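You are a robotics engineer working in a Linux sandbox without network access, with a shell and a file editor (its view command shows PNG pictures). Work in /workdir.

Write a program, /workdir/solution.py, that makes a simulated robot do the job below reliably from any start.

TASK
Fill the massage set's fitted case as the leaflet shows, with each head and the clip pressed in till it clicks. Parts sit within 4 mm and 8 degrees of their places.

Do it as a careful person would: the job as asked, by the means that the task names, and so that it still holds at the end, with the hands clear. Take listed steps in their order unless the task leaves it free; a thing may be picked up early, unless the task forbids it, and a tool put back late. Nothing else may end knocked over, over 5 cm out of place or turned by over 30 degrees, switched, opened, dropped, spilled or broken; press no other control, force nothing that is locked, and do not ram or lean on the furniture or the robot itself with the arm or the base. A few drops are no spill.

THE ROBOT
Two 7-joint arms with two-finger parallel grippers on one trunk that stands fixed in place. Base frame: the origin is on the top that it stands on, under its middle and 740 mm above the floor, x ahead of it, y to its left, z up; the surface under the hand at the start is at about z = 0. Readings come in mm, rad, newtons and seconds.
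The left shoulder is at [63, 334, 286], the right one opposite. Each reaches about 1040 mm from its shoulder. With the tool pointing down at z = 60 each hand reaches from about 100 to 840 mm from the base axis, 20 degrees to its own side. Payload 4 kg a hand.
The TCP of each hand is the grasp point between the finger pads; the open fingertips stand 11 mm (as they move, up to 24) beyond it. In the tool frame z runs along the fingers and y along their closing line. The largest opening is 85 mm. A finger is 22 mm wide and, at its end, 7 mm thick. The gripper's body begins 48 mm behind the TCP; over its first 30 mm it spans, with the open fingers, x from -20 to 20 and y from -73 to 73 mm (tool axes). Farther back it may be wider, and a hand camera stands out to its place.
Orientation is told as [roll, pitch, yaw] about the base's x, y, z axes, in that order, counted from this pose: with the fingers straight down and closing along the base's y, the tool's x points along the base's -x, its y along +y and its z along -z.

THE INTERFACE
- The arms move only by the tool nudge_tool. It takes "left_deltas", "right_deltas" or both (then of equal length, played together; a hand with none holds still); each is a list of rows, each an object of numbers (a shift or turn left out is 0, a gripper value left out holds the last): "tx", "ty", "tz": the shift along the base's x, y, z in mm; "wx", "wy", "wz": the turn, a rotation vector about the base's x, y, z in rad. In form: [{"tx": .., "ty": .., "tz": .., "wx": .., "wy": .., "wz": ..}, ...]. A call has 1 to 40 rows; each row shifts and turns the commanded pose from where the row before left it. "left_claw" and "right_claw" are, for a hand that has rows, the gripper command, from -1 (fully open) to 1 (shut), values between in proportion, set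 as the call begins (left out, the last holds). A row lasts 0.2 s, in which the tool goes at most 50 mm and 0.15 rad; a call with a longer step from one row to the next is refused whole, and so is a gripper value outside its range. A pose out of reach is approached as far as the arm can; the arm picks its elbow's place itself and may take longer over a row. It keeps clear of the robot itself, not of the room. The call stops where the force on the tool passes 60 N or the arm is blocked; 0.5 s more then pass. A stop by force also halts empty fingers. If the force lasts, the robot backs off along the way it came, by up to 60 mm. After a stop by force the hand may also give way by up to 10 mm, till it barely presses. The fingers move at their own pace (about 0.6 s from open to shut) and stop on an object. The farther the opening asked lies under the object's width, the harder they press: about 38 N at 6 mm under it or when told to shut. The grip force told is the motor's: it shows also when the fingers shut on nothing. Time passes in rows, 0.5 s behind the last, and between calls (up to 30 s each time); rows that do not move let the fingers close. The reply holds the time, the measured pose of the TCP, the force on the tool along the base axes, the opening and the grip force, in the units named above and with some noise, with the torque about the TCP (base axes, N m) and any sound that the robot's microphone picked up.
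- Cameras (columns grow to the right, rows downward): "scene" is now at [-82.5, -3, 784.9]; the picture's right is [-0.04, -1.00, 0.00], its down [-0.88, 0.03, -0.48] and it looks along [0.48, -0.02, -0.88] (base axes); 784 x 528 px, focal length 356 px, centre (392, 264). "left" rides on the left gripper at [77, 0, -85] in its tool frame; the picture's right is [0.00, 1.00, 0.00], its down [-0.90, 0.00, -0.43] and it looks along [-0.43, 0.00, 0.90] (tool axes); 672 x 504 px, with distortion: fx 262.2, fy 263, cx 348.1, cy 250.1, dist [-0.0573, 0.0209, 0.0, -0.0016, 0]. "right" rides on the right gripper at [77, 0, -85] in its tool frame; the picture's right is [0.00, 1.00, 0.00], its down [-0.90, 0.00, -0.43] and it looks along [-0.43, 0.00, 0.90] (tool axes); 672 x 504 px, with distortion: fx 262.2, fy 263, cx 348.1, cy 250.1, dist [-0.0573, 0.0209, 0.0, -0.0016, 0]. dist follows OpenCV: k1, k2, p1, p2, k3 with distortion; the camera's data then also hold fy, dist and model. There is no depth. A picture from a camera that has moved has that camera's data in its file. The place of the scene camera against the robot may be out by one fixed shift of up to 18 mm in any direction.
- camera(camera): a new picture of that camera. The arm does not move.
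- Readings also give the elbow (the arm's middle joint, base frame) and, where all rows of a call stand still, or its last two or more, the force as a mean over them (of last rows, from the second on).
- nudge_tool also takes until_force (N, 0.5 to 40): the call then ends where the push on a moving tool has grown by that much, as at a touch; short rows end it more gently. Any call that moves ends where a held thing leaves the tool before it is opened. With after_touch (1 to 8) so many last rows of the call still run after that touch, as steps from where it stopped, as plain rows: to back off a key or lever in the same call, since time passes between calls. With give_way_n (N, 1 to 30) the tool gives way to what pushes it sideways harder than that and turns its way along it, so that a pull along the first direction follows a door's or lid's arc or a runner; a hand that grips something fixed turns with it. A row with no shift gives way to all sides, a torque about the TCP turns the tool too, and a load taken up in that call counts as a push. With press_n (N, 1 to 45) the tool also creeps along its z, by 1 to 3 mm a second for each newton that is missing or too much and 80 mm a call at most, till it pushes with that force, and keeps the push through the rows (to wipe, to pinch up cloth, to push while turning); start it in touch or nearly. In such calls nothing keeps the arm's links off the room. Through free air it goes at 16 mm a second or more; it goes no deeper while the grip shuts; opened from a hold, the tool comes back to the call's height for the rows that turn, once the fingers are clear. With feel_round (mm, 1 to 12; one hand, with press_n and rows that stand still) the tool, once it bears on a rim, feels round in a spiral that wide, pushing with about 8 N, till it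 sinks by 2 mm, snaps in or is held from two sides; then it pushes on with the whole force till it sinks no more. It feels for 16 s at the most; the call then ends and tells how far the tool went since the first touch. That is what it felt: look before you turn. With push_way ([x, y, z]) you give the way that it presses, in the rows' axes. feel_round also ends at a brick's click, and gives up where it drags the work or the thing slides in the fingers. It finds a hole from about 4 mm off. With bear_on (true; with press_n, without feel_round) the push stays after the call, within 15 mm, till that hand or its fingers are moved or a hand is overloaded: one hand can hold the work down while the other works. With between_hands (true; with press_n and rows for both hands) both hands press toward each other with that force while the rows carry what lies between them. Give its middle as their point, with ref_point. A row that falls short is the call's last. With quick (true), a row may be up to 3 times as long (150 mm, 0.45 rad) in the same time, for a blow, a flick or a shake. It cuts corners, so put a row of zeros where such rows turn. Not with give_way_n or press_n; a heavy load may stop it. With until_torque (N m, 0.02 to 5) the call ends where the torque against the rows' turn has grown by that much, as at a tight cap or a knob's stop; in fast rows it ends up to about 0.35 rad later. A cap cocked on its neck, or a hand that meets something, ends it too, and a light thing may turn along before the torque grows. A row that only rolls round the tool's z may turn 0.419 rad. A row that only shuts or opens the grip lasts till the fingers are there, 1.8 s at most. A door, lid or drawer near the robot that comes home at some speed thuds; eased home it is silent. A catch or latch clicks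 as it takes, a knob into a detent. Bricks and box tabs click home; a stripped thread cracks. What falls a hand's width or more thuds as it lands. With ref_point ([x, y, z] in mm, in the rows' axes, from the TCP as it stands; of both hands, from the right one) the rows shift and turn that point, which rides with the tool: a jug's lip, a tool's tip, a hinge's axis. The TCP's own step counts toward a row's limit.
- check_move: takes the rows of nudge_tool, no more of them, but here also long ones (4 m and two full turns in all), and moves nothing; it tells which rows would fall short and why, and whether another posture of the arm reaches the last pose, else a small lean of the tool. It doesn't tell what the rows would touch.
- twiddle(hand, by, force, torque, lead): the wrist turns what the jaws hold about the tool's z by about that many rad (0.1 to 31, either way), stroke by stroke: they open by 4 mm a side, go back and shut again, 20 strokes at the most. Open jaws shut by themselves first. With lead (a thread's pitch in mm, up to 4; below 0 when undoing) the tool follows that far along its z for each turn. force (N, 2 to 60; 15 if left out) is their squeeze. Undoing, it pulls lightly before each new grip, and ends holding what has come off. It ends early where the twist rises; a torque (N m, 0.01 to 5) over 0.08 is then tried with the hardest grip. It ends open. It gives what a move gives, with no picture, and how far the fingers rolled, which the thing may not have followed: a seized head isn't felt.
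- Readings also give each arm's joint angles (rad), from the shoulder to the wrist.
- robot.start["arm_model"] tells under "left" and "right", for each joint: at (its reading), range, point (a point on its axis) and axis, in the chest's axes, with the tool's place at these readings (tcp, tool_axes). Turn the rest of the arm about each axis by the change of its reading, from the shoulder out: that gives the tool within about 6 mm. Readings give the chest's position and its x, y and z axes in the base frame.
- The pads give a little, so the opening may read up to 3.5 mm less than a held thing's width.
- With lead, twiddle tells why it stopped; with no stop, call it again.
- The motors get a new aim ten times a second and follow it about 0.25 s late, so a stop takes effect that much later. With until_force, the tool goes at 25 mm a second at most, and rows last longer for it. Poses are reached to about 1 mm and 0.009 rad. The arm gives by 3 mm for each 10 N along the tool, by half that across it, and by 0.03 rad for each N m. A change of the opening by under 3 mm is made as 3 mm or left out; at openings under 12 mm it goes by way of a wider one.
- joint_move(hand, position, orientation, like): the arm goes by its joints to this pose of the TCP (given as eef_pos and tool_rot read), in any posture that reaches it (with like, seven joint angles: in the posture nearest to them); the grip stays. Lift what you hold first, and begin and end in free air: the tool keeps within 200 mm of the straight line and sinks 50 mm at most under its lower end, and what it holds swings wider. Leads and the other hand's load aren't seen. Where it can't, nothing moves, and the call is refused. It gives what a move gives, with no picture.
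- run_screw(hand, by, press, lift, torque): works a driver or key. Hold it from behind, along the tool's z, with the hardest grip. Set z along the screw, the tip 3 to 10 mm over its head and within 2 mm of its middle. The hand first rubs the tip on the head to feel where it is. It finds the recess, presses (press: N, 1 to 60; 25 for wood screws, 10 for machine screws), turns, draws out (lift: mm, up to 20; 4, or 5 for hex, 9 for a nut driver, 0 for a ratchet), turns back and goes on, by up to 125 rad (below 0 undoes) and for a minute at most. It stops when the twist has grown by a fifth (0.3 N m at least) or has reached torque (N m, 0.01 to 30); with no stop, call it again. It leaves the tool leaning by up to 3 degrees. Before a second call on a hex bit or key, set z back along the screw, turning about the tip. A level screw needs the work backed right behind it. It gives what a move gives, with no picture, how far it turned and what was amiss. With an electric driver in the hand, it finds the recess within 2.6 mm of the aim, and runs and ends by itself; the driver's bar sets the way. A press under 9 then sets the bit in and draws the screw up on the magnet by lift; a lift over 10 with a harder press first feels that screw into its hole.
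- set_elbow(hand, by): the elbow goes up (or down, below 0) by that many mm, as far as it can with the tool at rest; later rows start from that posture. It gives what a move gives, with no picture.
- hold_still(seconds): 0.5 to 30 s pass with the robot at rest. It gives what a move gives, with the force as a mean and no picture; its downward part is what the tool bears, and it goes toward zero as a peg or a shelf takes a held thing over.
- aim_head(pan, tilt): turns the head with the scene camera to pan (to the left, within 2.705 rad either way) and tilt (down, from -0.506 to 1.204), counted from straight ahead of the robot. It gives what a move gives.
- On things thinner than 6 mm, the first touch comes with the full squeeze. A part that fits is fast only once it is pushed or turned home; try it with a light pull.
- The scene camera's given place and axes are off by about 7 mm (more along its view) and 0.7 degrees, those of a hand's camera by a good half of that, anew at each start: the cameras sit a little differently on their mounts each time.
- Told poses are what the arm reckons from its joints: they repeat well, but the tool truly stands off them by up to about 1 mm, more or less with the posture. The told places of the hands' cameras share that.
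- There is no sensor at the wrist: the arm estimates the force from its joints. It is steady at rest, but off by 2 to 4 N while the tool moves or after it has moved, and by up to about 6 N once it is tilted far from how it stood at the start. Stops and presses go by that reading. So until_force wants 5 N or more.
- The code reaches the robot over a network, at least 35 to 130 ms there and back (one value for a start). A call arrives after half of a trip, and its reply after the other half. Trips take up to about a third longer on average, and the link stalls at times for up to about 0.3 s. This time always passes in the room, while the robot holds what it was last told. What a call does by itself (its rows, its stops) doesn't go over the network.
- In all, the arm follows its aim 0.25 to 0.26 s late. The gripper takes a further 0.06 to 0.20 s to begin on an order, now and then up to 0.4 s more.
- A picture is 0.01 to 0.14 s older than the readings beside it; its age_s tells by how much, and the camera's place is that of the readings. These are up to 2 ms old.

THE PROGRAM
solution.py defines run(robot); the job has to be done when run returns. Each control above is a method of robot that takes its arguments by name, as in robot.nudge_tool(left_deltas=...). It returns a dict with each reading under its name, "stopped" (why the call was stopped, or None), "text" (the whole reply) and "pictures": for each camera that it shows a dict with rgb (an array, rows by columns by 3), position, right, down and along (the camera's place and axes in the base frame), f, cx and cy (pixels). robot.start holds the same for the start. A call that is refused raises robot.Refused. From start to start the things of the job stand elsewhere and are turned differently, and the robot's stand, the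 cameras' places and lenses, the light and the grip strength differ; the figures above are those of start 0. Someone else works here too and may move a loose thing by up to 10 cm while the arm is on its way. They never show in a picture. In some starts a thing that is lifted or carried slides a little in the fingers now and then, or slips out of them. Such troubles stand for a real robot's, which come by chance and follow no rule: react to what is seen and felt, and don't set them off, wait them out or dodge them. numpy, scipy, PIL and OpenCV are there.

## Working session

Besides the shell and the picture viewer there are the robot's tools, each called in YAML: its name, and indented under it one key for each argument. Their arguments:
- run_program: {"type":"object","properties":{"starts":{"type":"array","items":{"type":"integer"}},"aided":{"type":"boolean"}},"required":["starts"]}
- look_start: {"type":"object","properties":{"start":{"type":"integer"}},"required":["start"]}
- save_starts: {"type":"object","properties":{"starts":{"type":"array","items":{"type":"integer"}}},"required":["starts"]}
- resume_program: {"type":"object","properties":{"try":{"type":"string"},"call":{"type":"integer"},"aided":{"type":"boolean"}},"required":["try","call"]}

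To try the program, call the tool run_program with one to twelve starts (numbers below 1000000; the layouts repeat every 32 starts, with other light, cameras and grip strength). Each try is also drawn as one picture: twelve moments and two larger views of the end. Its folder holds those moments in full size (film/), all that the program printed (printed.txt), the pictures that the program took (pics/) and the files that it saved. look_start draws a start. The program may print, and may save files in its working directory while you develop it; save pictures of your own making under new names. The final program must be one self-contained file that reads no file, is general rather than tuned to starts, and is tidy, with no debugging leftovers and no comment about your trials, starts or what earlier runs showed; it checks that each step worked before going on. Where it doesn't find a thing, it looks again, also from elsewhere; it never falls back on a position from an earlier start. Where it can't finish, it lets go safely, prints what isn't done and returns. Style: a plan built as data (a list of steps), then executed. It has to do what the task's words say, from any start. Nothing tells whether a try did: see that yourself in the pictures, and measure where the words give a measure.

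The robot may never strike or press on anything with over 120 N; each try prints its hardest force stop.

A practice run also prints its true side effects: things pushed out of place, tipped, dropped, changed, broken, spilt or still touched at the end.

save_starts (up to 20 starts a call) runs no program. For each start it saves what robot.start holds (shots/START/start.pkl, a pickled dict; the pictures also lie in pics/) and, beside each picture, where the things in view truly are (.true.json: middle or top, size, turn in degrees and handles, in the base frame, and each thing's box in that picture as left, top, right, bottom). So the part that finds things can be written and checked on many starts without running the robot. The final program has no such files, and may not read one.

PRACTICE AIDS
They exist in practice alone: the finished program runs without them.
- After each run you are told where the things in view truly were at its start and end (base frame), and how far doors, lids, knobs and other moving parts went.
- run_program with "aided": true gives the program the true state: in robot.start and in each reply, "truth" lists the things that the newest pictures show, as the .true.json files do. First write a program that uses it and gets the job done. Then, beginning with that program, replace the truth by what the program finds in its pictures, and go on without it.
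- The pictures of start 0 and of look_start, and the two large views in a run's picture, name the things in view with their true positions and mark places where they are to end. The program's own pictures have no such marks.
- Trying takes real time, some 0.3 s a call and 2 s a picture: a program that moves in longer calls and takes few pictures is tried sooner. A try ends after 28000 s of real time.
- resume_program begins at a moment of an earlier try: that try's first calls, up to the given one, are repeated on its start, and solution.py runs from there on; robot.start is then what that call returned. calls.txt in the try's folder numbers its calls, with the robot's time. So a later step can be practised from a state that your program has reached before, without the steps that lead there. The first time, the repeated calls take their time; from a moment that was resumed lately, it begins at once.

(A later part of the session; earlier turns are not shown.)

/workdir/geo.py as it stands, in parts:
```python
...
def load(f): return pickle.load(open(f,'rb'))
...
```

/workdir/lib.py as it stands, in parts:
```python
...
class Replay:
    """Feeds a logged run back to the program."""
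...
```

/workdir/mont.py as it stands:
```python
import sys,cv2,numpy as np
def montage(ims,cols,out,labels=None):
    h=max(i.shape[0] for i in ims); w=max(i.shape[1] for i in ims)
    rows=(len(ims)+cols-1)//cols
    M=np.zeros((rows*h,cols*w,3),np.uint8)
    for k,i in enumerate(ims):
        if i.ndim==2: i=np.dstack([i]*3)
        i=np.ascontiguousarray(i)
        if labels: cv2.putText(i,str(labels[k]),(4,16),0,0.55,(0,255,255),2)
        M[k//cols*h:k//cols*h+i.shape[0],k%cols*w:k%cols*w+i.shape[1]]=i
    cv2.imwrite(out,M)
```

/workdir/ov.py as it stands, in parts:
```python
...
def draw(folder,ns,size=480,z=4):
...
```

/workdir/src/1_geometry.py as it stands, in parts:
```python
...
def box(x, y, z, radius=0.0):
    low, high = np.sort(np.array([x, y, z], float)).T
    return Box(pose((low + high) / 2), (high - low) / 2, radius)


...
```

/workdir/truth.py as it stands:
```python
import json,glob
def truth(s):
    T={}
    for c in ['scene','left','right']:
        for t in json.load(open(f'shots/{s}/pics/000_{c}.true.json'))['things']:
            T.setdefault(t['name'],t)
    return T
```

run_program:
  starts: [0,3,4,5,6,7]
  aided: true

```text
start 0: the program ran to its end; ended at 837 s after 447 calls; force stops 0; side effects: none; picture: runs/015_start0/film.png
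truly, at the start (base frame, mm): fitted case middle [253.0, -145.0, 15.0], turned 1.0 degrees; display massage gun middle [359.0, 132.0, 24.0], turned 154.0 degrees; battery pack middle [428.0, 350.0, 18.0], turned 61.0 degrees; charger middle [513.0, -627.0, 32.0], turned 15.0 degrees; oil bottle middle [435.0, -418.0, 38.0], turned 86.0 degrees; ball head middle [275.0, -430.0, 16.0], turned -76.0 degrees; flat head middle [176.0, -500.0, 15.0], turned 58.0 degrees; bullet head middle [280.0, -329.0, 12.0], turned 60.0 degrees; fork head middle [499.0, -255.0, 10.0], turned 146.0 degrees; cushion head middle [611.0, -424.0, 18.0], turned 84.0 degrees; wedge head middle [463.0, -348.0, 11.0], turned 76.0 degrees; dome head middle [358.0, -320.0, 14.0], turned 77.0 degrees; holding clip middle [207.0, 159.0, 10.0], turned 92.0 degrees; leaflet middle [629.0, -140.0, 133.0], turned -93.0 degrees; bulb cage middle [365.0, -675.0, 38.0], turned -90.0 degrees; pink shade middle [265.0, -675.0, 9.0], turned -90.0 degrees
truly, at the end (base frame, mm): fitted case middle [253.0, -145.0, 15.0], turned 1.0 degrees; display massage gun middle [174.0, -175.0, 36.0], turned 1.0 degrees; battery pack middle [295.0, -194.0, 30.0], turned 0.0 degrees; charger middle [377.0, -222.0, 44.0], turned 1.0 degrees; oil bottle middle [377.0, -150.0, 50.0], turned 131.0 degrees; ball head middle [99.0, -65.0, 45.0], turned -179.0 degrees; flat head middle [150.0, -64.0, 38.0], turned -90.0 degrees; bullet head middle [201.0, -64.0, 46.0], turned -90.0 degrees; fork head middle [252.0, -64.0, 45.0], turned 1.0 degrees; cushion head middle [303.0, -63.0, 41.0], turned -180.0 degrees; wedge head middle [355.0, -62.0, 45.0], turned 0.0 degrees; dome head middle [405.0, -62.0, 37.0], turned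 102.0 degrees; holding clip middle [142.0, -191.0, 39.0], turned 1.0 degrees; leaflet middle [629.0, -140.0, 133.0], turned -93.0 degrees
.1  2.8 -0.6] {'name': 'battery pack', 'centre': [486.0, 361.0, 18.0], 'size': [35.0, 92.0, 35.0], 'yaw': 61.0, 'tilt': 0, 'foot_top_z': [0.0, 35.0]}
[381 726s] stroke left battery at [492. 362.  42.] lean 15 w 35 cost 2.0
[383 729s]  refit (0.83 n125 3.2/0.6) [ 0.7 -0.1 -0.6]
[385 734s]  feel {} miss [-0.97  1.05 -1.6 ] gap 55.2 False None
[386 734s]  refit (0.67 n100 0.7/0.2) [ 0.  -0.1 -0.6]
[389 739s] stroke left battery at [ 294. -197.   54.] lean 15 w 35 cost 0.4
[392 744s]  load 1 (0.57 n52 0.0/0.0) (0.96 n88 1.3/0.3) [-1.3  0.1  0.   0.3 -0.1 -0.2] err [-0.8  0.4  0.1] tilt 0/0 gap 34.8
[398 752s]  feel {'force': 10, 'step': 3} miss [ 0.3  0.3 12.9] gap 34.8 True bottom 12.6
[402 756s]  SEAT battery None (1.00 n23 0.9/1.2) click False err [-0.6 -0.4 -0.5] tilt 0
[402 756s] ===== charger
[402 756s] stroke right charger at [ 514. -627.   45.] lean 0 w 45 cost 0.6
[405 761s]  refit (0.98 n91 1.1/0.1) [0.3 0.7 0. ]
[408 766s]  refit (0.57 n79 0.5/0.1) [-0.   0.4 -0. ]
[411 771s] stroke right charger at [ 379. -224.   57.] lean 0 w 45 cost 0.3
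[411 771s] park left
[414 778s]  load 1 (0.24 n23 0.0/0.0) (0.46 n42 2.1/2.8) (0.47 n44 2.2/3.1) +9 [-0.3 -0.2 -0.2 -0.  -2.8 -0.2] err [0.1 1.1 0.8] tilt 3/0 gap 44.9
[420 785s]  feel {'force': 10, 'step': 3} miss [-0.71 -0.29 27.79] gap 44.9 True bottom 27.7
   TEXT 421 nudge_tool ['the right tool went since the first touch: [-0.9, 2.8, -14.8]', 'stopped in row 2 (right hand): it sank and bears again, or is held from two sides; the commanded pose is now the measured one']
[425 796s]  SEAT charger None (0.96 n90 2.3/1.1) click False err [ 0.7 -0.6  0. ] tilt 0
[425 796s] ===== bottle
[425 796s] stroke right bottle at [ 436. -417.   48.] lean 0 w 32 cost 0.3
[428 801s]  refit (0.88 n78 0.3/2.8) [ 0.3  1.  -0.4]
[431 806s]  refit (0.73 n119 0.8/7.7) [ 0.9  1.6 -0.4]
[434 810s] stroke right bottle at [ 378. -150.   60.] lean 0 w 32 cost 0.2
[436 813s]  load 1 (0.54 n75 0.0/0.0) (0.86 n108 1.7/1.9) [-0.2  0.1 -0.7  0.2 -1.9  0.2] err [-0.   1.8  0.8] tilt 2/0 gap 31.7
[442 820s]  feel {'force': 10, 'step': 3} miss [ 0.18 -0.14 29.06] gap 31.7 True bottom 28.2
   TEXT 443 nudge_tool ['the right tool went since the first touch: [-1.9, 2.0, -14.8]', 'stopped in row 2 (right hand): it sank and bears again, or is held from two sides; the commanded pose is now the measured one']
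[447 837s]  SEAT bottle None (0.98 n55 1.4/1.1) click False err [ 1.   0.4 -0.5] tilt 0
The case is filled.
calls 447 clock 836.6 real 490 cpu 72

start 3: the program ran to its end; ended at 222 s after 105 calls; force stops 0; side effects: none; picture: runs/015_start3/film.png
truly, at the start (base frame, mm): fitted case middle [382.0, 188.0, 15.0], turned -95.0 degrees; display massage gun middle [239.0, 510.0, 24.0], turned 30.0 degrees; battery pack middle [487.0, 612.0, 18.0], turned -55.0 degrees; charger middle [103.0, -249.0, 32.0], turned 73.0 degrees; oil bottle middle [308.0, -198.0, 38.0], turned -51.0 degrees; ball head middle [299.0, -77.0, 16.0], turned 140.0 degrees; flat head middle [212.0, 173.0, 15.0], turned 83.0 degrees; bullet head middle [205.0, -239.0, 12.0], turned 20.0 degrees; fork head middle [475.0, -158.0, 10.0], turned -114.0 degrees; cushion head middle [577.0, -177.0, 18.0], turned -7.0 degrees; wedge head middle [612.0, -255.0, 11.0], turned 151.0 degrees; dome head middle [324.0, -269.0, 14.0], turned -160.0 degrees; holding clip middle [425.0, 435.0, 10.0], turned -6.0 degrees; leaflet middle [640.0, 173.0, 133.0], turned -92.0 degrees; bulb cage middle [365.0, -375.0, 38.0], turned -90.0 degrees; pink shade middle [265.0, -375.0, 9.0], turned -90.0 degrees
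truly, at the end (base frame, mm): fitted case middle [382.0, 188.0, 15.0], turned -95.0 degrees; display massage gun middle [239.0, 510.0, 24.0], turned 30.0 degrees; battery pack middle [487.0, 612.0, 18.0], turned -55.0 degrees; charger middle [103.0, -249.0, 32.0], turned 73.0 degrees; oil bottle middle [308.0, -198.0, 38.0], turned -51.0 degrees; ball head middle [299.0, -77.0, 16.0], turned 140.0 degrees; flat head middle [212.0, 173.0, 15.0], turned 83.0 degrees; bullet head middle [205.0, -239.0, 12.0], turned 20.0 degrees; fork head middle [475.0, -158.0, 10.0], turned -114.0 degrees; cushion head middle [577.0, -177.0, 18.0], turned -7.0 degrees; wedge head middle [612.0, -255.0, 11.0], turned 151.0 degrees; dome head middle [324.0, -269.0, 14.0], turned -160.0 degrees; holding clip middle [425.0, 435.0, 10.0], turned -6.0 degrees; yellow shade middle [265.0, -565.0, 9.0], turned -90.0 degrees; bulb cage middle [365.0, -465.0, 38.0], turned -90.0 degrees; green shade middle [265.0, -470.0, 9.0], turned -90.0 degrees
[8 21s] park left
[11 26s] park left
[36 78s] stock {'gun': None, 'clip': 1, 'ball': 1, 'flat': 1, 'bullet': 2, 'fork': 1, 'cushion': 0, 'wedge': 1, 'dome': 2, 'battery': 1, 'charger': 2, 'bottle': 2} clutter 30
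[36 78s] ===== gun
[36 78s] FIND AGAIN gun
[51 126s]  found [ 100.6 -253.    30. ] {'name': 'display massage gun', 'centre': [239.0, 510.0, 24.0], 'size': [155.0, 144.0, 48.0], 'yaw': 30.0, 'tilt': 0, 'foot_top_z': [0.0, 48.0]}
[51 126s] stroke left gun at [387. 246.  71.] lean 0 w 48 cost 0.5
gun: the gun is not where it was
[54 137s] FIND AGAIN gun
gun: the gun is not in sight
[85 186s] FIND AGAIN gun
[105 222s]  found [-1.  -0.6  0. ] {'name': 'display massage gun', 'centre': [239.0, 510.0, 24.0], 'size': [155.0, 144.0, 48.0], 'yaw': 30.0, 'tilt': 0, 'foot_top_z': [0.0, 48.0]}
Stopping: there is no way on for the gun.
Not in the case: gun, clip, ball, flat, bullet, fork, cushion, wedge, dome, battery, charger, bottle.
calls 105 clock 222.1 real 264 cpu 101

start 4: the program ran to its end; ended at 824 s after 465 calls; force stops 0; side effects: none; picture: runs/015_start4/film.png
truly, at the start (base frame, mm): fitted case middle [389.0, 209.0, 15.0], turned -90.0 degrees; display massage gun middle [153.0, 612.0, 24.0], turned 133.0 degrees; battery pack middle [470.0, 505.0, 18.0], turned 19.0 degrees; charger middle [427.0, -120.0, 32.0], turned 3.0 degrees; oil bottle middle [672.0, -167.0, 38.0], turned -164.0 degrees; ball head middle [276.0, -139.0, 16.0], turned 101.0 degrees; flat head middle [585.0, -81.0, 15.0], turned -155.0 degrees; bullet head middle [352.0, -66.0, 12.0], turned -2.0 degrees; fork head middle [207.0, 48.0, 10.0], turned -30.0 degrees; cushion head middle [519.0, -248.0, 18.0], turned 152.0 degrees; wedge head middle [133.0, -44.0, 11.0], turned -135.0 degrees; dome head middle [267.0, -57.0, 14.0], turned 103.0 degrees; holding clip middle [164.0, 264.0, 10.0], turned -76.0 degrees; leaflet middle [633.0, 222.0, 133.0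], turned -88.0 degrees; bulb cage middle [365.0, -375.0, 38.0], turned -90.0 degrees; pink shade middle [265.0, -375.0, 9.0], turned -90.0 degrees
truly, at the end (base frame, mm): fitted case middle [389.0, 208.0, 15.0], turned -90.0 degrees; display massage gun middle [359.0, 288.0, 36.0], turned -90.0 degrees; battery pack middle [339.0, 166.0, 30.0], turned -90.0 degrees; charger middle [427.0, -120.0, 32.0], turned 3.0 degrees; oil bottle middle [672.0, -167.0, 38.0], turned -164.0 degrees; ball head middle [471.0, 362.0, 45.0], turned -92.0 degrees; flat head middle [471.0, 310.0, 38.0], turned 173.0 degrees; bullet head middle [471.0, 259.0, 46.0], turned -180.0 degrees; fork head middle [471.0, 208.0, 45.0], turned 90.0 degrees; cushion head middle [471.0, 157.0, 41.0], turned 180.0 degrees; wedge head middle [471.0, 107.0, 45.0], turned 90.0 degrees; dome head middle [471.0, 55.0, 37.0], turned -178.0 degrees; holding clip middle [344.0, 320.0, 39.0], turned 90.0 degrees; leaflet middle [633.0, 222.0, 133.0], turned -88.0 degrees
it sank and bears again, or is held from two sides; the commanded pose is now the measured one']
battery: the battery does not show in its place
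[378 684s] FIND AGAIN battery
[387 693s]  found [ 2.8  0.7 17.3] {'name': 'battery pack', 'centre': [339.0, 166.0, 30.0], 'size': [35.0, 92.0, 35.0], 'yaw': -90.0, 'tilt': 0, 'foot_top_z': [12.0, 47.0]}
[387 693s] stroke left battery at [342. 167.  72.] lean 0 w 35 cost 0.6
battery: the battery is not where it was
[390 700s] FIND AGAIN battery
[399 709s]  found [-0.2  0.8 17.1] {'name': 'battery pack', 'centre': [339.0, 166.0, 30.0], 'size': [35.0, 92.0, 35.0], 'yaw': -90.0, 'tilt': 0, 'foot_top_z': [12.0, 47.0]}
[399 709s] stroke right battery at [339. 167.  72.] lean 0 w 35 cost 0.7
[400 713s] park left
battery: the battery is not where it was
[403 720s] FIND AGAIN battery
battery: the battery is not in sight
[434 769s] FIND AGAIN battery
[438 778s]  found [-1.1 -0.8 17.5] {'name': 'battery pack', 'centre': [339.0, 166.0, 30.0], 'size': [35.0, 92.0, 35.0], 'yaw': -90.0, 'tilt': 0, 'foot_top_z': [12.0, 47.0]}
[438 778s] stroke right battery at [338. 165.  73.] lean 0 w 35 cost 1.4
battery: the battery is not where it was
[441 790s] FIND AGAIN battery
[445 792s]  found [-2.8  0.7 17.4] {'name': 'battery pack', 'centre': [339.0, 166.0, 30.0], 'size': [35.0, 92.0, 35.0], 'yaw': -90.0, 'tilt': 0, 'foot_top_z': [12.0, 47.0]}
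[445 792s] stroke left battery at [336. 167.  73.] lean 0 w 35 cost 1.5
[445 792s] park right
battery: the battery is not where it was
[448 806s] FIND AGAIN battery
[452 809s]  found [-2.1  1.3 17.3] {'name': 'battery pack', 'centre': [339.0, 166.0, 30.0], 'size': [35.0, 92.0, 35.0], 'yaw': -90.0, 'tilt': 0, 'foot_top_z': [12.0, 47.0]}
[452 809s] stroke right battery at [333. 167.  72.] lean 15 w 35 cost 1.9
[452 809s] park left
battery: the battery is not where it was
[455 815s] FIND AGAIN battery
[459 818s]  found [-4.2  1.  17.3] {'name': 'battery pack', 'centre': [339.0, 166.0, 30.0], 'size': [35.0, 92.0, 35.0], 'yaw': -90.0, 'tilt': 0, 'foot_top_z': [12.0, 47.0]}
[459 818s] stroke right battery at [339. 167.  72.] lean 15 w 35 cost 1.8
battery: the battery is not where it was
[461 822s] FIND AGAIN battery
[465 824s]  found [-1.2  0.9 17.4] {'name': 'battery pack', 'centre': [339.0, 166.0, 30.0], 'size': [35.0, 92.0, 35.0], 'yaw': -90.0, 'tilt': 0, 'foot_top_z': [12.0, 47.0]}
Stopping: the battery did not go in.
Not in the case: battery, charger, bottle.
calls 465 clock 823.8 real 533 cpu 110

start 5: the program ran to its end; ended at 808 s after 451 calls; force stops 0; side effects: none; picture: runs/015_start5/film.png
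truly, at the start (base frame, mm): fitted case middle [384.0, 136.0, 15.0], turned -90.0 degrees; display massage gun middle [76.0, 175.0, 24.0], turned -101.0 degrees; battery pack middle [343.0, 596.0, 18.0], turned -143.0 degrees; charger middle [327.0, -100.0, 32.0], turned 126.0 degrees; oil bottle middle [595.0, -309.0, 38.0], turned -68.0 degrees; ball head middle [539.0, -175.0, 16.0], turned -158.0 degrees; flat head middle [454.0, -233.0, 15.0], turned 43.0 degrees; bullet head middle [98.0, -51.0, 12.0], turned -111.0 degrees; fork head middle [343.0, -196.0, 10.0], turned 53.0 degrees; cushion head middle [472.0, -320.0, 18.0], turned -105.0 degrees; wedge head middle [336.0, -307.0, 11.0], turned -92.0 degrees; dome head middle [208.0, -171.0, 14.0], turned -107.0 degrees; holding clip middle [475.0, 455.0, 10.0], turned 111.0 degrees; leaflet middle [631.0, 94.0, 133.0], turned -86.0 degrees; bulb cage middle [365.0, -425.0, 38.0], turned -90.0 degrees; bulb cage middle [365.0, -515.0, 38.0], turned -90.0 degrees
truly, at the end (base frame, mm): fitted case middle [384.0, 136.0, 15.0], turned -90.0 degrees; display massage gun middle [355.0, 215.0, 37.0], turned -90.0 degrees; battery pack middle [343.0, 596.0, 18.0], turned -143.0 degrees; charger middle [327.0, -100.0, 32.0], turned 126.0 degrees; oil bottle middle [595.0, -309.0, 38.0], turned -68.0 degrees; ball head middle [539.0, -175.0, 16.0], turned -158.0 degrees; flat head middle [454.0, -233.0, 15.0], turned 43.0 degrees; bullet head middle [98.0, -51.0, 12.0], turned -111.0 degrees; fork head middle [343.0, -196.0, 10.0], turned 53.0 degrees; cushion head middle [472.0, -320.0, 18.0], turned -105.0 degrees; wedge head middle [336.0, -307.0, 11.0], turned -92.0 degrees; dome head middle [208.0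, -171.0, 14.0], turned -107.0 degrees; holding clip middle [411.0, 431.0, 27.0], turned 112.0 degrees; leaflet middle [631.0, 94.0, 133.0], turned -86.0 degrees
5, 'clip': 2, 'ball': 1, 'flat': 1, 'bullet': 1, 'fork': 1, 'cushion': 1, 'wedge': 1, 'dome': 1, 'battery': 1, 'charger': 0, 'bottle': 1} clutter 24
[36 84s] ===== gun
[36 84s] stroke right gun at [127. 159.  41.] lean 0 w 48 cost 1.1
[39 120s]  refit (0.99 n295 5.3/0.6) [0.1 0.2 0.2]
[39 120s] stroke right gun at [122. 161.  41.] lean 0 w 48 cost 0.7
[41 121s]  refit (0.99 n294 0.2/0.1) [0.1 0.5 0.2]
[44 126s]  refit (0.84 n275 0.8/0.3) [-0.1 -0.4  0.2]
[48 131s] stroke right gun at [404. 209.  53.] lean 0 w 48 cost 0.3
[50 134s]  load 1 (0.26 n60 0.0/0.0) (0.97 n216 1.8/1.1) [-1.3 -0.2 -0.9 -1.  -0.1 -0.5] err [ 0.1 -2.   0. ] tilt 1/0 gap 48.0
[56 142s]  feel {'force': 10, 'step': 3} miss [ 0.1  -1.75 17.07] gap 48.0 True bottom 17.4
[61 148s]  SEAT gun None (1.00 n21 0.8/1.6) click False err [ 0.6 -0.  -1. ] tilt 7
[61 148s] ===== clip
[61 148s] stroke left clip at [450. 485.  27.] lean 0 w 8 cost 2.8
[64 154s]  refit (0.88 n228 0.4/0.3) [-1.2 -0.4  0.3]
[67 159s]  refit (0.95 n328 0.9/0.1) [-1.8 -1.   0.3]
   TEXT 70 nudge_tool ['stopped in row 3 (left hand): the held thing left the tool; the commanded pose is now the measured one']
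clip: the left hand was stopped: stopped in row 3 (left hand): the held thing left the tool; the commanded pose is now the measured one
clip: the clip slipped out of the fingers
[72 165s] FIND AGAIN clip
[76 167s]  found [-4.3  0.1 13. ] {'name': 'holding clip', 'centre': [411.0, 431.0, 27.0], 'size': [82.0, 20.0, 54.0], 'yaw': 112.0, 'tilt': 180, 'foot_top_z': [0.0, 54.0]}
[76 167s] stroke left clip at [398. 469.  57.] lean 0 w 8 cost 2.5
clip: the clip is not where it was
[79 172s] FIND AGAIN clip
clip: the clip is not in sight
[110 221s] FIND AGAIN clip
clip: the clip is not in sight
[141 277s] FIND AGAIN clip
clip: the clip is not in sight
[172 332s] FIND AGAIN clip
clip: the clip is not in sight
[203 382s] FIND AGAIN clip
clip: the clip is not in sight
[234 435s] FIND AGAIN clip
clip: the clip is not in sight
[265 488s] FIND AGAIN clip
clip: the clip is not in sight
[296 541s] FIND AGAIN clip
clip: the clip is not in sight
[327 596s] FIND AGAIN clip
clip: the clip is not in sight
[358 646s] FIND AGAIN clip
clip: the clip is not in sight
[389 700s] FIND AGAIN clip
clip: the clip is not in sight
[420 755s] FIND AGAIN clip
clip: the clip is not in sight
Stopping: the clip did not go in.
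Not in the case: clip, ball, flat, bullet, fork, cushion, wedge, dome, battery, charger, bottle.
calls 451 clock 808.2 real 717 cpu 339

start 6: the program ran to its end; ended at 270 s after 135 calls; force stops 0; side effects: none; picture: runs/015_start6/film.png
truly, at the start (base frame, mm): fitted case middle [350.0, 237.0, 15.0], turned -87.0 degrees; display massage gun middle [189.0, 611.0, 24.0], turned 127.0 degrees; battery pack middle [517.0, 533.0, 18.0], turned -92.0 degrees; charger middle [475.0, -145.0, 32.0], turned -139.0 degrees; oil bottle middle [316.0, -244.0, 38.0], turned -123.0 degrees; ball head middle [139.0, -102.0, 16.0], turned -175.0 degrees; flat head middle [369.0, -117.0, 15.0], turned 162.0 degrees; bullet head middle [260.0, -129.0, 12.0], turned 140.0 degrees; fork head middle [436.0, -27.0, 10.0], turned 144.0 degrees; cushion head middle [547.0, -223.0, 18.0], turned 111.0 degrees; wedge head middle [300.0, -32.0, 11.0], turned 41.0 degrees; dome head middle [241.0, -219.0, 14.0], turned -24.0 degrees; holding clip middle [100.0, 223.0, 10.0], turned -89.0 degrees; leaflet middle [586.0, 220.0, 133.0], turned -90.0 degrees; bulb cage middle [315.0, -325.0, 38.0], turned -90.0 degrees; bulb cage middle [315.0, -415.0, 38.0], turned -90.0 degrees
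truly, at the end (base frame, mm): fitted case middle [350.0, 237.0, 15.0], turned -87.0 degrees; display massage gun middle [120.0, 546.0, 24.0], turned 70.0 degrees; battery pack middle [517.0, 533.0, 18.0], turned -92.0 degrees; charger middle [475.0, -145.0, 32.0], turned -139.0 degrees; oil bottle middle [316.0, -244.0, 38.0], turned -123.0 degrees; ball head middle [139.0, -102.0, 16.0], turned -175.0 degrees; flat head middle [369.0, -117.0, 15.0], turned 162.0 degrees; bullet head middle [260.0, -129.0, 12.0], turned 140.0 degrees; fork head middle [436.0, -27.0, 10.0], turned 144.0 degrees; cushion head middle [547.0, -223.0, 18.0], turned 111.0 degrees; wedge head middle [300.0, -32.0, 11.0], turned 41.0 degrees; dome head middle [241.0, -219.0, 14.0], turned -24.0 degrees; holding clip middle [100.0, 223.0, 10.0], turned -89.0 degrees; bulb cage middle [415.0, -470.0, 38.0], turned -90.0 degrees; bulb cage middle [315.0, -325.0, 38.0], turned -90.0 degrees; bulb cage middle [315.0, -415.0, 38.0], turned -90.0 degrees
/1.2) [-0.8  0.1 -0.4  0.2  1.2 -0.2] err [-2.1 -1.1  0.1] tilt 1/1 gap 48.0
[72 182s]  feel {'force': 6} miss [-0.04  0.4   6.37] gap 48.0 True bottom 1.6
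[75 186s] stroke left gun at [105. 562.  42.] lean 15 w 48 cost 2.6
[77 187s]  refit (0.79 n205 0.9/0.2) [-1.5 -0.1  1.2]
[80 192s]  refit (0.88 n127 0.2/0.2) [-1.7 -0.1  1.2]
[84 198s] stroke left gun at [ 84. 548.  39.] lean 16 w 48 cost 0.5
[86 200s]  load 1 (0.98 n111 0.0/0.0) (0.99 n113 0.2/0.4) [-0. -0.  0.  0.  0. -0.] err [-0.9 -1.1  0.8] tilt 0/2 gap 48.0
[88 205s]  feel {'force': 6} miss [-0.34  0.14  6.27] gap 48.0 True bottom 1.2
[91 210s] stroke left gun at [ 83. 548.  42.] lean 15 w 48 cost 2.7
[93 211s]  refit (0.81 n233 0.9/0.1) [-0.7 -0.1  1.1]
[95 216s]  feel {} miss [ 0.41 -1.35 -0.93] gap 68.4 False None
[96 216s]  refit (0.83 n135 1.0/0.1) [-0.8 -1.1  1.1]
[99 221s] stroke left gun at [104. 561.  39.] lean 15 w 48 cost 0.7
[101 222s]  load 1 (0.79 n73 0.0/0.0) (0.99 n89 0.2/1.0) [-0.6  0.4 -0.1  0.3  1.  -0.2] err [-0.9 -0.5  1.6] tilt 1/1 gap 48.0
[103 228s]  feel {'force': 6} miss [0.12 0.36 6.17] gap 48.0 True bottom 1.1
[106 232s] stroke left gun at [105. 562.  42.] lean 15 w 48 cost 2.7
[108 233s]  refit (0.78 n201 1.0/0.1) [-1.8 -0.5  1.1]
[110 238s]  feel {} miss [ 1.34  0.71 -1.2 ] gap 68.4 False None
[111 238s]  refit (0.88 n120 0.7/0.2) [-2.1 -1.1  1.1]
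[114 243s] stroke left gun at [ 85. 550.  39.] lean 16 w 48 cost 0.5
[116 245s]  load 1 (0.83 n91 0.0/0.0) (1.00 n109 0.5/0.9) [ 0.2 -0.   0.1 -0.6  0.5  0.4] err [-1.  -1.4  0.6] tilt 1/1 gap 48.0
[118 250s]  feel {'force': 6} miss [-0.35  0.11  6.24] gap 48.0 True bottom 1.6
[121 255s] stroke left gun at [ 83. 548.  41.] lean 15 w 48 cost 2.7
[123 256s]  refit (0.78 n226 1.3/0.3) [-1.5  0.3  1.4]
[126 261s]  refit (0.79 n129 1.4/0.2) [-1.5 -1.1  1.4]
   TEXT 129 nudge_tool ['stopped in row 3 (left hand): the held thing left the tool; the commanded pose is now the measured one']
gun: the left hand was stopped: stopped in row 3 (left hand): the held thing left the tool; the commanded pose is now the measured one
gun: the gun slipped out of the fingers
[131 268s] FIND AGAIN gun
[135 270s]  found [ 1.3  5.6 -0. ] {'name': 'display massage gun', 'centre': [120.0, 546.0, 24.0], 'size': [155.0, 144.0, 48.0], 'yaw': 70.0, 'tilt': 0, 'foot_top_z': [0.0, 48.0]}
Stopping: the gun did not go in.
Not in the case: gun, clip, ball, flat, bullet, fork, cushion, wedge, dome, battery, charger, bottle.
calls 135 clock 269.6 real 239 cpu 61

start 7: the program ran to its end; ended at 744 s after 416 calls; force stops 0; side effects: none; picture: runs/015_start7/film.png
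truly, at the start (base frame, mm): fitted case middle [370.0, -130.0, 15.0], turned -90.0 degrees; display massage gun middle [276.0, 187.0, 24.0], turned 86.0 degrees; battery pack middle [190.0, -90.0, 18.0], turned -4.0 degrees; charger middle [110.0, -570.0, 32.0], turned 168.0 degrees; oil bottle middle [444.0, -375.0, 38.0], turned -3.0 degrees; ball head middle [165.0, -242.0, 16.0], turned -152.0 degrees; flat head middle [448.0, -562.0, 15.0], turned -58.0 degrees; bullet head middle [225.0, -373.0, 12.0], turned 118.0 degrees; fork head middle [347.0, -523.0, 10.0], turned 151.0 degrees; cushion head middle [378.0, -413.0, 18.0], turned -45.0 degrees; wedge head middle [257.0, -552.0, 11.0], turned -1.0 degrees; dome head middle [189.0, -488.0, 14.0], turned -66.0 degrees; holding clip middle [484.0, 184.0, 10.0], turned -127.0 degrees; leaflet middle [631.0, -146.0, 133.0], turned -87.0 degrees; bulb cage middle [365.0, -675.0, 38.0], turned -90.0 degrees; bulb cage middle [365.0, -765.0, 38.0], turned -90.0 degrees
truly, at the end (base frame, mm): fitted case middle [370.0, -130.0, 15.0], turned -90.0 degrees; display massage gun middle [342.0, -51.0, 36.0], turned -90.0 degrees; battery pack middle [190.0, -90.0, 18.0], turned -4.0 degrees; charger middle [110.0, -570.0, 32.0], turned 168.0 degrees; oil bottle middle [444.0, -375.0, 38.0], turned -3.0 degrees; ball head middle [453.0, 23.0, 45.0], turned 179.0 degrees; flat head middle [452.0, -28.0, 38.0], turned 137.0 degrees; bullet head middle [452.0, -80.0, 46.0], turned 180.0 degrees; fork head middle [452.0, -130.0, 45.0], turned 90.0 degrees; cushion head middle [452.0, -181.0, 41.0], turned 180.0 degrees; wedge head middle [452.0, -232.0, 45.0], turned 89.0 degrees; dome head middle [187.0, -488.0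, 13.0], turned -117.0 degrees; holding clip middle [325.0, -18.0, 39.0], turned 90.0 degrees; leaflet middle [631.0, -146.0, 133.0], turned -87.0 degrees; pink shade middle [265.0, -675.0, 9.0], turned -90.0 degrees; bulb cage middle [365.0, -675.0, 38.0], turned -90.0 degrees
park right
[345 626s]  load 1 (0.77 n81 0.0/0.0) (0.96 n104 0.7/0.3) [ 0.6 -0.1  0.1 -0.2  0.1 -0.2] err [-0.3  1.3  1.4] tilt 0/1 gap 34.6
[353 635s]  feel {'force': 10, 'step': 3} miss [ 1.08 -0.03 18.3 ] gap 34.6 True bottom 18.1
   TEXT 354 nudge_tool ['heard: snap']
[354 637s]  feel {'force': 18, 'step': 2} miss [ 0.2  -0.3   8.49] gap 34.6 False bottom 13.3
[359 642s]  SEAT cushion None (1.00 n82 1.0/0.9) click True err [ 0.1  0.3 -0. ] tilt 0
[359 642s] ===== wedge
[359 642s] stroke right wedge at [ 257. -530.   26.] lean 0 w 20 cost 3.0
[361 647s]  refit (1.00 n126 1.7/0.2) [-0.1  0.5  0.1]
[363 652s]  feel {} miss [-1.38  0.66 -1.3 ] gap 42.2 False None
[364 652s]  refit (0.96 n192 0.8/0.0) [-0.   1.4  0.2]
[367 656s] handover [370. -27. 153.] [ 45.   0.  14. -69. -69.  69.]
[368 658s] park left
   REFUSED 370 joint_move it found no way there; nothing moved
[375 678s]  load 2 (0.67 n164 0.0/0.0) (1.00 n245 0.6/0.5) [ 0.3 -0.5  0.1 -0.3  0.2 -0.4] err [-0.1 -1.  -0.5] tilt 45/45 gap 20.1
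[384 688s]  load 2 (0.48 n91 0.0/0.0) (0.99 n196 1.0/0.7) [-0.6 -0.1 -0.9 -0.4  0.2 -0.5] err [-0.7 -0.1  0.7] tilt 45/45 gap 22.1
[384 688s] stroke left wedge at [ 452. -232.   65.] lean 0 w 22 cost 0.5
[384 688s] park right
[387 698s]  load 1 (0.84 n86 0.0/0.0) (0.87 n90 0.4/0.8) [ 0. -0. -0.  0. -0. -0.] err [0.8 2.6 0.9] tilt 0/0 gap 22.1
[393 704s]  feel {'force': 10, 'step': 3} miss [ 0.05  0.25 29.47] gap 22.1 True bottom 28.2
   TEXT 394 nudge_tool ['the left tool went since the first touch: [-0.3, 1.9, -10.7]', 'stopped in row 2 (left hand): it sank and bears again, or is held from two sides; the commanded pose is now the measured one']
   TEXT 395 nudge_tool ['heard: snap']
[395 711s]  feel {'force': 18, 'step': 2} miss [-0.1  -0.1   8.49] gap 22.1 False bottom 12.2
[400 716s]  SEAT wedge None (1.00 n69 1.0/2.7) click True err [0.1 0.3 0. ] tilt 0
[400 716s] ===== dome
[400 716s] stroke right dome at [ 197. -506.   28.] lean 15 w 20 cost 15.1
[402 723s]  refit (0.98 n88 1.6/1.8) [ 0.7 -0.5  0.9]
[405 728s]  refit (0.87 n143 0.3/0.3) [ 0.9 -0.5  0.9]
Stopping: there is no way on for the dome.
[409 733s] stroke right dome at [ 197. -507.   27.] lean 15 w 20 cost 0
[411 735s]  load 1 (0.66 n79 0.0/0.0) (0.97 n119 0.2/2.1) [-0.3  0.2 -0.4 -0.4  2.   0.5] err [ 0.9 -1.1  0.3] tilt 79/81 gap 19.5
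[413 740s]  feel {'force': 6} miss [-1.2   0.3   4.97] gap 19.5 True bottom 9.6
Not in the case: dome, battery, charger, bottle.
calls 416 clock 744.4 real 448 cpu 72
```

```bash
cd /workdir && cat > brief.py <<'E'
import sys,glob,re
for a in sys.argv[1:]:
  for f in sorted(glob.glob(f'/workdir/runs/{a}*/printed.txt')):
    out=[];cur=None
    for l in open(f):
        l=l.rstrip()
        if '=====' in l: cur=[l.split()[-1]+':']; out.append(cur); continue
        if cur is None:
            if 'stock' in l: print(f.split('/')[-2],re.sub(r"['{}]",'',l[l.index('stock'):]))
            elif 'park' not in l: print('  ',l[:200])
            continue
        if ' stroke ' in l: cur.append(l.split()[3][0].upper()+l.split('lean ')[1].split()[0])
        elif 'handover' in l: cur.append('x')
        elif ' feel ' in l and "'force': 10" in l: cur.append('b'+l.split()[-1])
        elif ' feel ' in l and "'force': 6" in l: cur.append('down')
        elif ' feel ' in l and 'force' in l: cur.append('p'+l.split("'force': ")[1][:2])
        elif 'heard' in l: cur.append(re.search(r'heard: ([\w ,]+)',l).group(1))
        elif 'first touch' in l: cur.append('round'+l[l.index('touch: ')+7:l.index(']')+1].replace(' ',''))
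        elif 'SEAT' in l: cur.append('seat'+l[l.index('('):l.index(')')+1]+l[l.index(' err')+4:].replace('  ',' '))
        elif 'REFUSED' in l: cur.append('refused')
        elif 'FIND' in l: cur.append('FIND')
        elif ' found ' in l: cur.append('found'+l[l.index(' [',5):l.index('{')]+'tilt'+l.split("'tilt': ")[1].split(',')[0] if '{' in l else 'found?')
        elif ' load ' in l and ' +' in l: cur.append('slip?'+l[l.rindex(' [',0,l.index(' err')):l.index(' gap')].replace('  ',' '))
        elif not l.startswith(('[',' ')): cur.append('<'+l[:90]+'>')
    for c in out: print('  ',' '.join(c)[:700])
E
python brief.py 015_start0 015_start4 015_start7 | cut -c1-330; grep -n "stroke\|load" runs/015_start6/printed.txt | head -12 | cut -c1-200; python - <<'E'
import pickle
L=pickle.load(open('/workdir/runs/015_start5/log.pkl','rb'))
for n,a,k,r in L:
    if n in(50,54,61,67,72,73,74,76):
        for t in r.get('truth') or []:
            if 'gun' in t['name'] or 'clip' in t['name']: print(n,t)
    if 66<n<72 or 54<n<58: print(n,a,r.get('left_eef_pos'),r.get('left_finger_gap'),r.get('right_eef_pos'),r.get('right_force'),r.get('right_moment'),r.get('heard'))
E
```

```text
015_start0 stock gun: 1, clip: 1, ball: 1, flat: 2, bullet: 3, fork: 1, cushion: 1, wedge: 1, dome: 3, battery: 1, charger: 1, bottle: 1 clutter 14
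   gun: L0 L0 slip? [-1.4 -0.2 3.4 -1.3 4.8 0.5] err [-1.  0. -3.9] tilt 5/0 b9.4 seat(1.00 n50 0.3/0.4) [-0.5 0.5 0. ] tilt 0
   clip: R0 x refused L2 b13.5 snap p18 seat(1.00 n160 1.6/2.8) [-0.7 -0.8 -0. ] tilt 0
   ball: R15 x L1 b28.0 round[0.2,0.8,-10.5] snap p18 seat(1.00 n28 0.8/0.4) [ 0.2 -0.2 -0. ] tilt 1
   flat: L30 x R1 b17.7 snap p18 seat(0.94 n65 2.5/0.5) [ 0.2 -0.7 0. ] tilt 1
   bullet: L0 x R2 b16.6 snap p18 seat(1.00 n47 1.2/1.1) [ 0.2 -0.3 0. ] tilt 1
   fork: R15 x L1 refused b15.6 snap p18 seat(1.00 n79 1.0/1.7) [-0.8 0.2 0. ] tilt 1
   cushion: R15 x L1 b27.0 round[0.1,0.0,-5.8] snap p18 seat(1.00 n84 0.9/0.8) [ 0.2 -0.3 0. ] tilt 0
   wedge: R15 x L0 b17.8 snap p18 seat(1.00 n69 1.9/3.4) [-0.8 -0.8 0. ] tilt 0
   dome: R15 x L0 b18.1 snap p18 seat(0.98 n49 1.0/0.3) [-0.8 -0.4 0.5] tilt 0
   battery: L0 <battery: the battery is not where it was> FIND found [ 2.1  2.8 -0.6] tilt0 L15 L15 b12.6 seat(1.00 n23 0.9/1.2) [-0.6 -0.4 -0.5] tilt 0
   charger: R0 R0 slip? [-0.3 -0.2 -0.2 -0. -2.8 -0.2] err [0.1 1.1 0.8] tilt 3/0 b27.7 round[-0.9,2.8,-14.8] seat(0.96 n90 2.3/1.1) [ 0.7 -0.6 0. ] tilt 0
   bottle: R0 R0 b28.2 round[-1.9,2.0,-14.8] seat(0.98 n55 1.4/1.1) [ 1.  0.4 -0.5] tilt 0 <The case is filled.> <calls 447 clock 836.6 real 490 cpu 72>
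015_start4 stock gun: 1, clip: 1, ball: 1, flat: 1, bullet: 1, fork: 1, cushion: 1, wedge: 1, dome: 1, battery: 1, charger: 1, bottle: 1 clutter 29
   gun: L0 L0 b12.4 seat(1.00 n54 0.9/0.6) [ 2.4 -0.9 -0. ] tilt 0
   clip: R0 x L0 b14.4 snap p18 seat(1.00 n157 0.8/0.8) [ 0.4 -0.5 -0. ] tilt 0
   ball: R15 x L0 b17.9 snap p18 seat(1.00 n47 0.4/0.2) [ 0.4 -0.6 -0. ] tilt 1
   flat: R0 x L1 b28.4 round[-0.2,0.0,-10.4] snap p18 seat(1.00 n67 1.3/1.1) [ 0.4 -0.6 0. ] tilt 1
   bullet: R0 x L0 b16.7 snap p18 seat(1.00 n46 0.2/0.8) [0.3 0.4 0. ] tilt 1
   fork: R0 x L1 b16.9 snap p18 seat(1.00 n80 1.6/1.4) [0.3 0.4 0. ] tilt 1
   cushion: R0 x L1 b17.1 snap p18 seat(1.00 n79 1.3/0.3) [ 0.3 -0.6 0. ] tilt 0
   wedge: L0 x R1 b18.2 snap p18 seat(1.00 n70 0.6/1.2) [ 0.3 -0.6 -0. ] tilt 0
   dome: R15 x L0 b18.8 snap p18 seat(0.98 n50 1.2/0.6) [ 0.2 -0.6 0.5] tilt 0
   battery: L0 L0 b26.8 round[-3.3,-1.9,-14.9] <battery: the battery does not show in its place> FIND found [ 2.8  0.7 17.3] tilt0 L0 <battery: the battery is not where it was> FIND found [-0.2  0.8 17.1] tilt0 R0 <battery: the battery is not where it was> FIND <battery: the battery is not in sight> FIND found [-1.1 -0.8 17.5] t
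015_start7 stock gun: 1, clip: 1, ball: 1, flat: 1, bullet: 1, fork: 1, cushion: 1, wedge: 1, dome: 0, battery: 1, charger: 1, bottle: 1 clutter 14
   gun: R0 R0 b12.8 seat(1.00 n37 0.9/1.3) [-0.  0.9 -0. ] tilt 0
   clip: R0 x L0 b14.1 snap p18 seat(1.00 n157 1.0/1.7) [-0.1 0.3 -0. ] tilt 0
   ball: L15 x R1 b27.6 round[-0.1,0.2,-10.2] p18 p30 snap p40 <ball: the right hand fell short by 10 mm and 1 degrees> R0 pop R0 b27.6 round[0.9,0.2,-9.9] p18 p30 p40 <ball: the right hand fell short by 13 mm and 1 degrees> R0 R0 slip? [ 2.7 0.4 -8.3 0.7 -6.4 0.5] err [ 0. -1.1 2.1] tilt 7/6 R6 b18.6 snap p18 seat(1.00 n53 0.6/
   flat: R0 x L0 b18.1 snap p18 seat(1.00 n66 2.1/0.7) [-0.  0.3 0. ] tilt 1
   bullet: L0 x R1 snap b14.3 p18 seat(1.00 n47 0.5/0.5) [0. 1.3 0. ] tilt 1
   fork: R0 x L1 slip? [ 0. -0. -0. 0. -0. -0.] err [-0.7 1.  0.8] tilt 0/0 b27.7 round[-0.1,0.1,-5.1] snap p18 seat(1.00 n83 1.4/0.3) [ 0.  0.3 -0. ] tilt 0
   cushion: R21 x L0 b18.1 snap p18 seat(1.00 n82 1.0/0.9) [ 0.1 0.3 -0. ] tilt 0
   wedge: R0 x refused L0 b28.2 round[-0.3,1.9,-10.7] snap p18 seat(1.00 n69 1.0/2.7) [0.1 0.3 0. ] tilt 0
   dome: R15 <Stopping: there is no way on for the dome.> R15 down <Not in the case: dome, battery, charger, bottle.> <calls 416 clock 744.4 real 448 cpu 72>
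4:[35 87s] stroke left gun at [143. 590.  40.] lean 15 w 48 cost 2.9
7:[45 139s] stroke left gun at [366. 306.  52.] lean 15 w 48 cost 0.5
8:[47 144s]  load 1 (0.09 n8 0.0/0.0) (0.26 n25 3.2/5.7) (0.98 n108 5.8/13.7) +9 [-2.8 -0.1  1.   1.  13.7 -0.6] err [-0.1  1.9 -0.4] tilt 14/15 gap 48.0
9:[47 144s] stroke left gun at [111. 565.  39.] lean 29 w 48 cost 0.4
10:[49 150s]  load 1 (0.11 n10 0.0/0.0) (0.12 n11 1.4/1.8) (0.61 n35 6.7/6.1) +9 [-7.5  0.8 -7.4  3.3 12.3 -0.5] err [-9.4 -5.9 18. ] tilt 13/32 gap 47.3
12:[54 158s] stroke left gun at [104. 561.  93.] lean 15 w 48 cost 14.1
16:[60 163s] stroke left gun at [108. 570.  40.] lean 15 w 48 cost 2.4
19:[68 175s] stroke left gun at [105. 562.  39.] lean 15 w 48 cost 0.7
20:[70 176s]  load 1 (0.89 n80 0.0/0.0) (1.00 n84 0.3/1.2) [-0.8  0.1 -0.4  0.2  1.2 -0.2] err [-2.1 -1.1  0.1] tilt 1/1 gap 48.0
22:[75 186s] stroke left gun at [105. 562.  42.] lean 15 w 48 cost 2.6
25:[84 198s] stroke left gun at [ 84. 548.  39.] lean 16 w 48 cost 0.5
26:[86 200s]  load 1 (0.98 n111 0.0/0.0) (0.99 n113 0.2/0.4) [-0. -0.  0.  0.  0. -0.] err [-0.9 -1.1  0.8] tilt 0/2 gap 48.0
50 {'name': 'display massage gun', 'centre': [356.0, 215.0, 131.0], 'size': [155.0, 144.0, 48.0], 'yaw': -90.0, 'tilt': 0, 'foot_top_z': [107.0, 155.0]}
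50 {'name': 'holding clip', 'centre': [475.0, 455.0, 10.0], 'size': [82.0, 20.0, 54.0], 'yaw': 111.0, 'tilt': 90, 'foot_top_z': [0.0, 20.0]}
54 {'name': 'display massage gun', 'centre': [356.0, 216.0, 58.0], 'size': [155.0, 144.0, 48.0], 'yaw': -90.0, 'tilt': 1, 'foot_top_z': [33.0, 84.0]}
54 {'name': 'holding clip', 'centre': [475.0, 455.0, 10.0], 'size': [82.0, 20.0, 54.0], 'yaw': 111.0, 'tilt': 90, 'foot_top_z': [0.0, 20.0]}
55 nudge_tool [139.6, 540.2, 259.9] 85.2 [404.4, 210.5, 74.0] [-0.4, -0.1, -3.0] [-0.08, -0.26, 0.05] None
56 nudge_tool [139.6, 540.2, 259.9] 85.2 [404.8, 209.0, 56.9] [-1.4, -0.2, -1.7] [-0.45, -0.52, 0.12] None
57 nudge_tool [139.6, 540.2, 259.9] 85.2 [404.8, 209.0, 56.9] [-0.3, 1.4, 0.1] [-0.23, -0.26, 0.04] None
61 {'name': 'display massage gun', 'centre': [355.0, 215.0, 37.0], 'size': [155.0, 144.0, 48.0], 'yaw': -90.0, 'tilt': 7, 'foot_top_z': [1.0, 73.0]}
61 {'name': 'holding clip', 'centre': [475.0, 455.0, 10.0], 'size': [82.0, 20.0, 54.0], 'yaw': 111.0, 'tilt': 90, 'foot_top_z': [0.0, 20.0]}
67 {'name': 'display massage gun', 'centre': [355.0, 215.0, 37.0], 'size': [155.0, 144.0, 48.0], 'yaw': -90.0, 'tilt': 7, 'foot_top_z': [1.0, 73.0]}
67 {'name': 'holding clip', 'centre': [475.0, 455.0, 10.0], 'size': [82.0, 20.0, 54.0], 'yaw': 111.0, 'tilt': 90, 'foot_top_z': [0.0, 20.0]}
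67 camera None None None None None None
68 nudge_tool [449.5, 484.7, 27.3] 8.0 [405.1, 209.7, 147.8] [0.5, 0.9, 0.5] [-0.02, -0.04, 0.07] None
69 nudge_tool [450.1, 484.8, 52.2] 8.0 [405.0, 209.7, 147.7] [0.5, 0.9, 0.5] [-0.03, -0.03, 0.07] None
70 nudge_tool [450.5, 484.8, 126.7] 0.0 [405.0, 209.7, 147.6] [0.5, 0.9, 0.5] [-0.02, -0.03, 0.06] None
71 nudge_tool [450.5, 484.8, 127.0] 0.0 [405.0, 209.7, 147.8] [0.5, 0.9, 0.4] [-0.03, -0.05, 0.08] None
72 {'name': 'display massage gun', 'centre': [355.0, 215.0, 37.0], 'size': [155.0, 144.0, 48.0], 'yaw': -90.0, 'tilt': 7, 'foot_top_z': [1.0, 73.0]}
72 {'name': 'holding clip', 'centre': [411.0, 431.0, 27.0], 'size': [82.0, 20.0, 54.0], 'yaw': 112.0, 'tilt': 180, 'foot_top_z': [0.0, 54.0]}
73 {'name': 'display massage gun', 'centre': [355.0, 215.0, 37.0], 'size': [155.0, 144.0, 48.0], 'yaw': -90.0, 'tilt': 7, 'foot_top_z': [1.0, 73.0]}
73 {'name': 'holding clip', 'centre': [411.0, 431.0, 27.0], 'size': [82.0, 20.0, 54.0], 'yaw': 112.0, 'tilt': 180, 'foot_top_z': [0.0, 54.0]}
74 {'name': 'display massage gun', 'centre': [355.0, 215.0, 37.0], 'size': [155.0, 144.0, 48.0], 'yaw': -90.0, 'tilt': 7, 'foot_top_z': [1.0, 73.0]}
74 {'name': 'holding clip', 'centre': [411.0, 431.0, 27.0], 'size': [82.0, 20.0, 54.0], 'yaw': 112.0, 'tilt': 180, 'foot_top_z': [0.0, 54.0]}
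76 {'name': 'display massage gun', 'centre': [355.0, 215.0, 37.0], 'size': [155.0, 144.0, 48.0], 'yaw': -90.0, 'tilt': 7, 'foot_top_z': [1.0, 73.0]}
76 {'name': 'holding clip', 'centre': [411.0, 431.0, 27.0], 'size': [82.0, 20.0, 54.0], 'yaw': 112.0, 'tilt': 180, 'foot_top_z': [0.0, 54.0]}
```

```bash
cd /workdir && grep -n -A32 "stroke right ball" runs/015_start7/printed.txt | grep "feel\|heard\|load" | cut -c1-170 | head -20; grep "load" runs/015_start0/printed.txt | head -1 | cut -c1-200; grep -B3 "does not show" runs/015_start4/printed.txt | cut -c1-150; ls runs/005_start1/pics | head -30 | tr '\n' ' '; ls tmp | tr '\n' ' '
```

```text
36-[121 265s]  load 1 (0.39 n23 0.0/0.0) (0.98 n61 1.0/0.3) [ 0.1  1.  -0.4  0.1  0.2  0.1] err [-0.3 -2.2  0.7] tilt 0/0 gap 37.6
37-[127 272s]  feel {'force': 10, 'step': 3} miss [-0.07 -0.28 28.49] gap 37.6 True bottom 27.6
39-[129 277s]  feel {'force': 18, 'step': 2} miss [ 1.    1.2  12.49] gap 37.6 True bottom 16.4
40-[130 280s]  feel {'force': 30, 'step': 2} miss [-0.2  -0.3  18.24] gap 37.6 True bottom 14.5
41-[137 291s]  feel {} miss [ 0.67  0.13 14.22] gap 0.0 True None
42-   TEXT 138 nudge_tool ['heard: snap']
43-[138 294s]  feel {'force': 40, 'step': 2} miss [ 2.5   2.6  23.56] gap 0.0 False None
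48-   TEXT 150 nudge_tool ['heard: pop']
50-[153 312s]  load 1 (0.32 n19 0.0/0.0) (0.97 n56 2.7/2.4) [-0.9  0.7 -0.7  0.8 -2.3  0.2] err [-0.8 -1.9  0.1] tilt 2/3 gap 37.6
51-[159 319s]  feel {'force': 10, 'step': 3} miss [-0.35  0.19 28.62] gap 37.6 True bottom 27.6
53-[161 324s]  feel {'force': 18, 'step': 2} miss [ 0.8   0.9  12.69] gap 37.6 True bottom 16.9
54-[162 327s]  feel {'force': 30, 'step': 2} miss [ 0.3  -0.1  19.84] gap 37.6 True bottom 16.6
55-[169 338s]  feel {} miss [ 0.45  0.37 17.06] gap 0.0 True None
56-[170 341s]  feel {'force': 40, 'step': 2} miss [ 4.    2.7  24.26] gap 0.0 False None
60-[179 353s]  feel {} miss [-1.06 -1.   -0.54] gap 57.8 False None
63-[185 359s]  load 1 (0.17 n10 0.0/0.0) (0.35 n15 5.9/5.3) (0.96 n54 8.6/6.3) +9 [ 2.7  0.4 -8.3  0.7 -6.4  0.5] err [ 0.  -1.1  2.1] tilt 7/6 gap 37.6
65-[187 363s]  load 1 (0.98 n54 0.0/0.0) (1.00 n56 0.5/0.6) [-0.  0. -0. -0. -0.  0.] err [-0.2 -0.6  1.5] tilt 0/0 gap 37.6
66-[193 371s]  feel {'force': 10, 'step': 3} miss [ 0.83  0.01 18.57] gap 37.6 True bottom 18.6
67-   TEXT 194 nudge_tool ['heard: snap']
68-[194 373s]  feel {'force': 18, 'step': 2} miss [-0.2   0.    8.49] gap 37.6 False bottom 13.8
[45 130s]  load 1 (0.57 n52 0.0/0.0) (0.73 n67 0.6/0.6) (0.75 n69 4.2/2.4) +9 [-1.4 -0.2  3.4 -1.3  4.8  0.5] err [-1.   0.  -3.9] tilt 5/0 gap 38.1
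[367 660s]  load 1 (0.91 n81 0.0/0.0) (0.96 n85 0.5/0.3) [-0. -0.  0.  0. -0.  0.] err [-1.6 -0.5 -0.8] tilt 0/0 gap 34.8
[373 667s]  feel {'force': 10, 'step': 3} miss [ 0.14 -0.79 27.82] gap 34.8 True bottom 26.8
   TEXT 374 nudge_tool ['the left tool went since the first touch: [-3.3, -1.9, -14.9]', 'stopped in row 2 (left hand): it sank and bears again, or is
battery: the battery does not show in its place
000_left.json 000_left.png 000_right.json 000_right.png 000_scene.json 000_scene.png 003_scene.json 003_scene.png 005_scene.json 005_scene.png 007_scene.json 007_scene.png 009_scene.json 009_scene.png 011_scene.json 011_scene.png 014_right.json 014_right.png 018_right.json 018_right.png 022_right.json 022_right.png 025_right.json 025_right.png 029_right.json 029_right.png 034_right.json 034_right.png 038_right.json 038_right.png a.png b.png c.png cal007.pkl m0.png m1.png o1.txt o2.txt r1.txt r2.txt rp013_start1 rp013_start2 x007.npy 
```

```bash
cd /workdir && python - <<'E'
from lib import *
import ov
ims=ov.draw('015_start0',[45,414,436,392],size=440)
def pic(f,n,box=None,s=440):
    R=Replay(f); im=cv2.imread(R.files[n]); 
    if box: im=im[box[1]:box[3],box[0]:box[2]]
    k=s/max(im.shape[:2]); return cv2.resize(im,None,fx=k,fy=k,interpolation=cv2.INTER_CUBIC)
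ims+=[pic('015_start5',61,(120,20,560,400)),pic('015_start4',378,(150,80,550,420)),pic('015_start0',402,(150,80,550,420)),pic('015_start0',383,(200,120,500,400))]
montage(ims,4,'tmp/a.png')
E
ls runs/004*/pics runs/006*/pics 2>/dev/null | grep png | tr '\n' ' '
```

```text
000_left.png 000_right.png 000_scene.png 003_left.png 005_left.png 008_left.png 010_left.png 013_left.png 015_left.png 017_left.png 020_left.png 022_left.png 024_left.png 028_left.png 000_left.png 000_right.png 000_scene.png 
```

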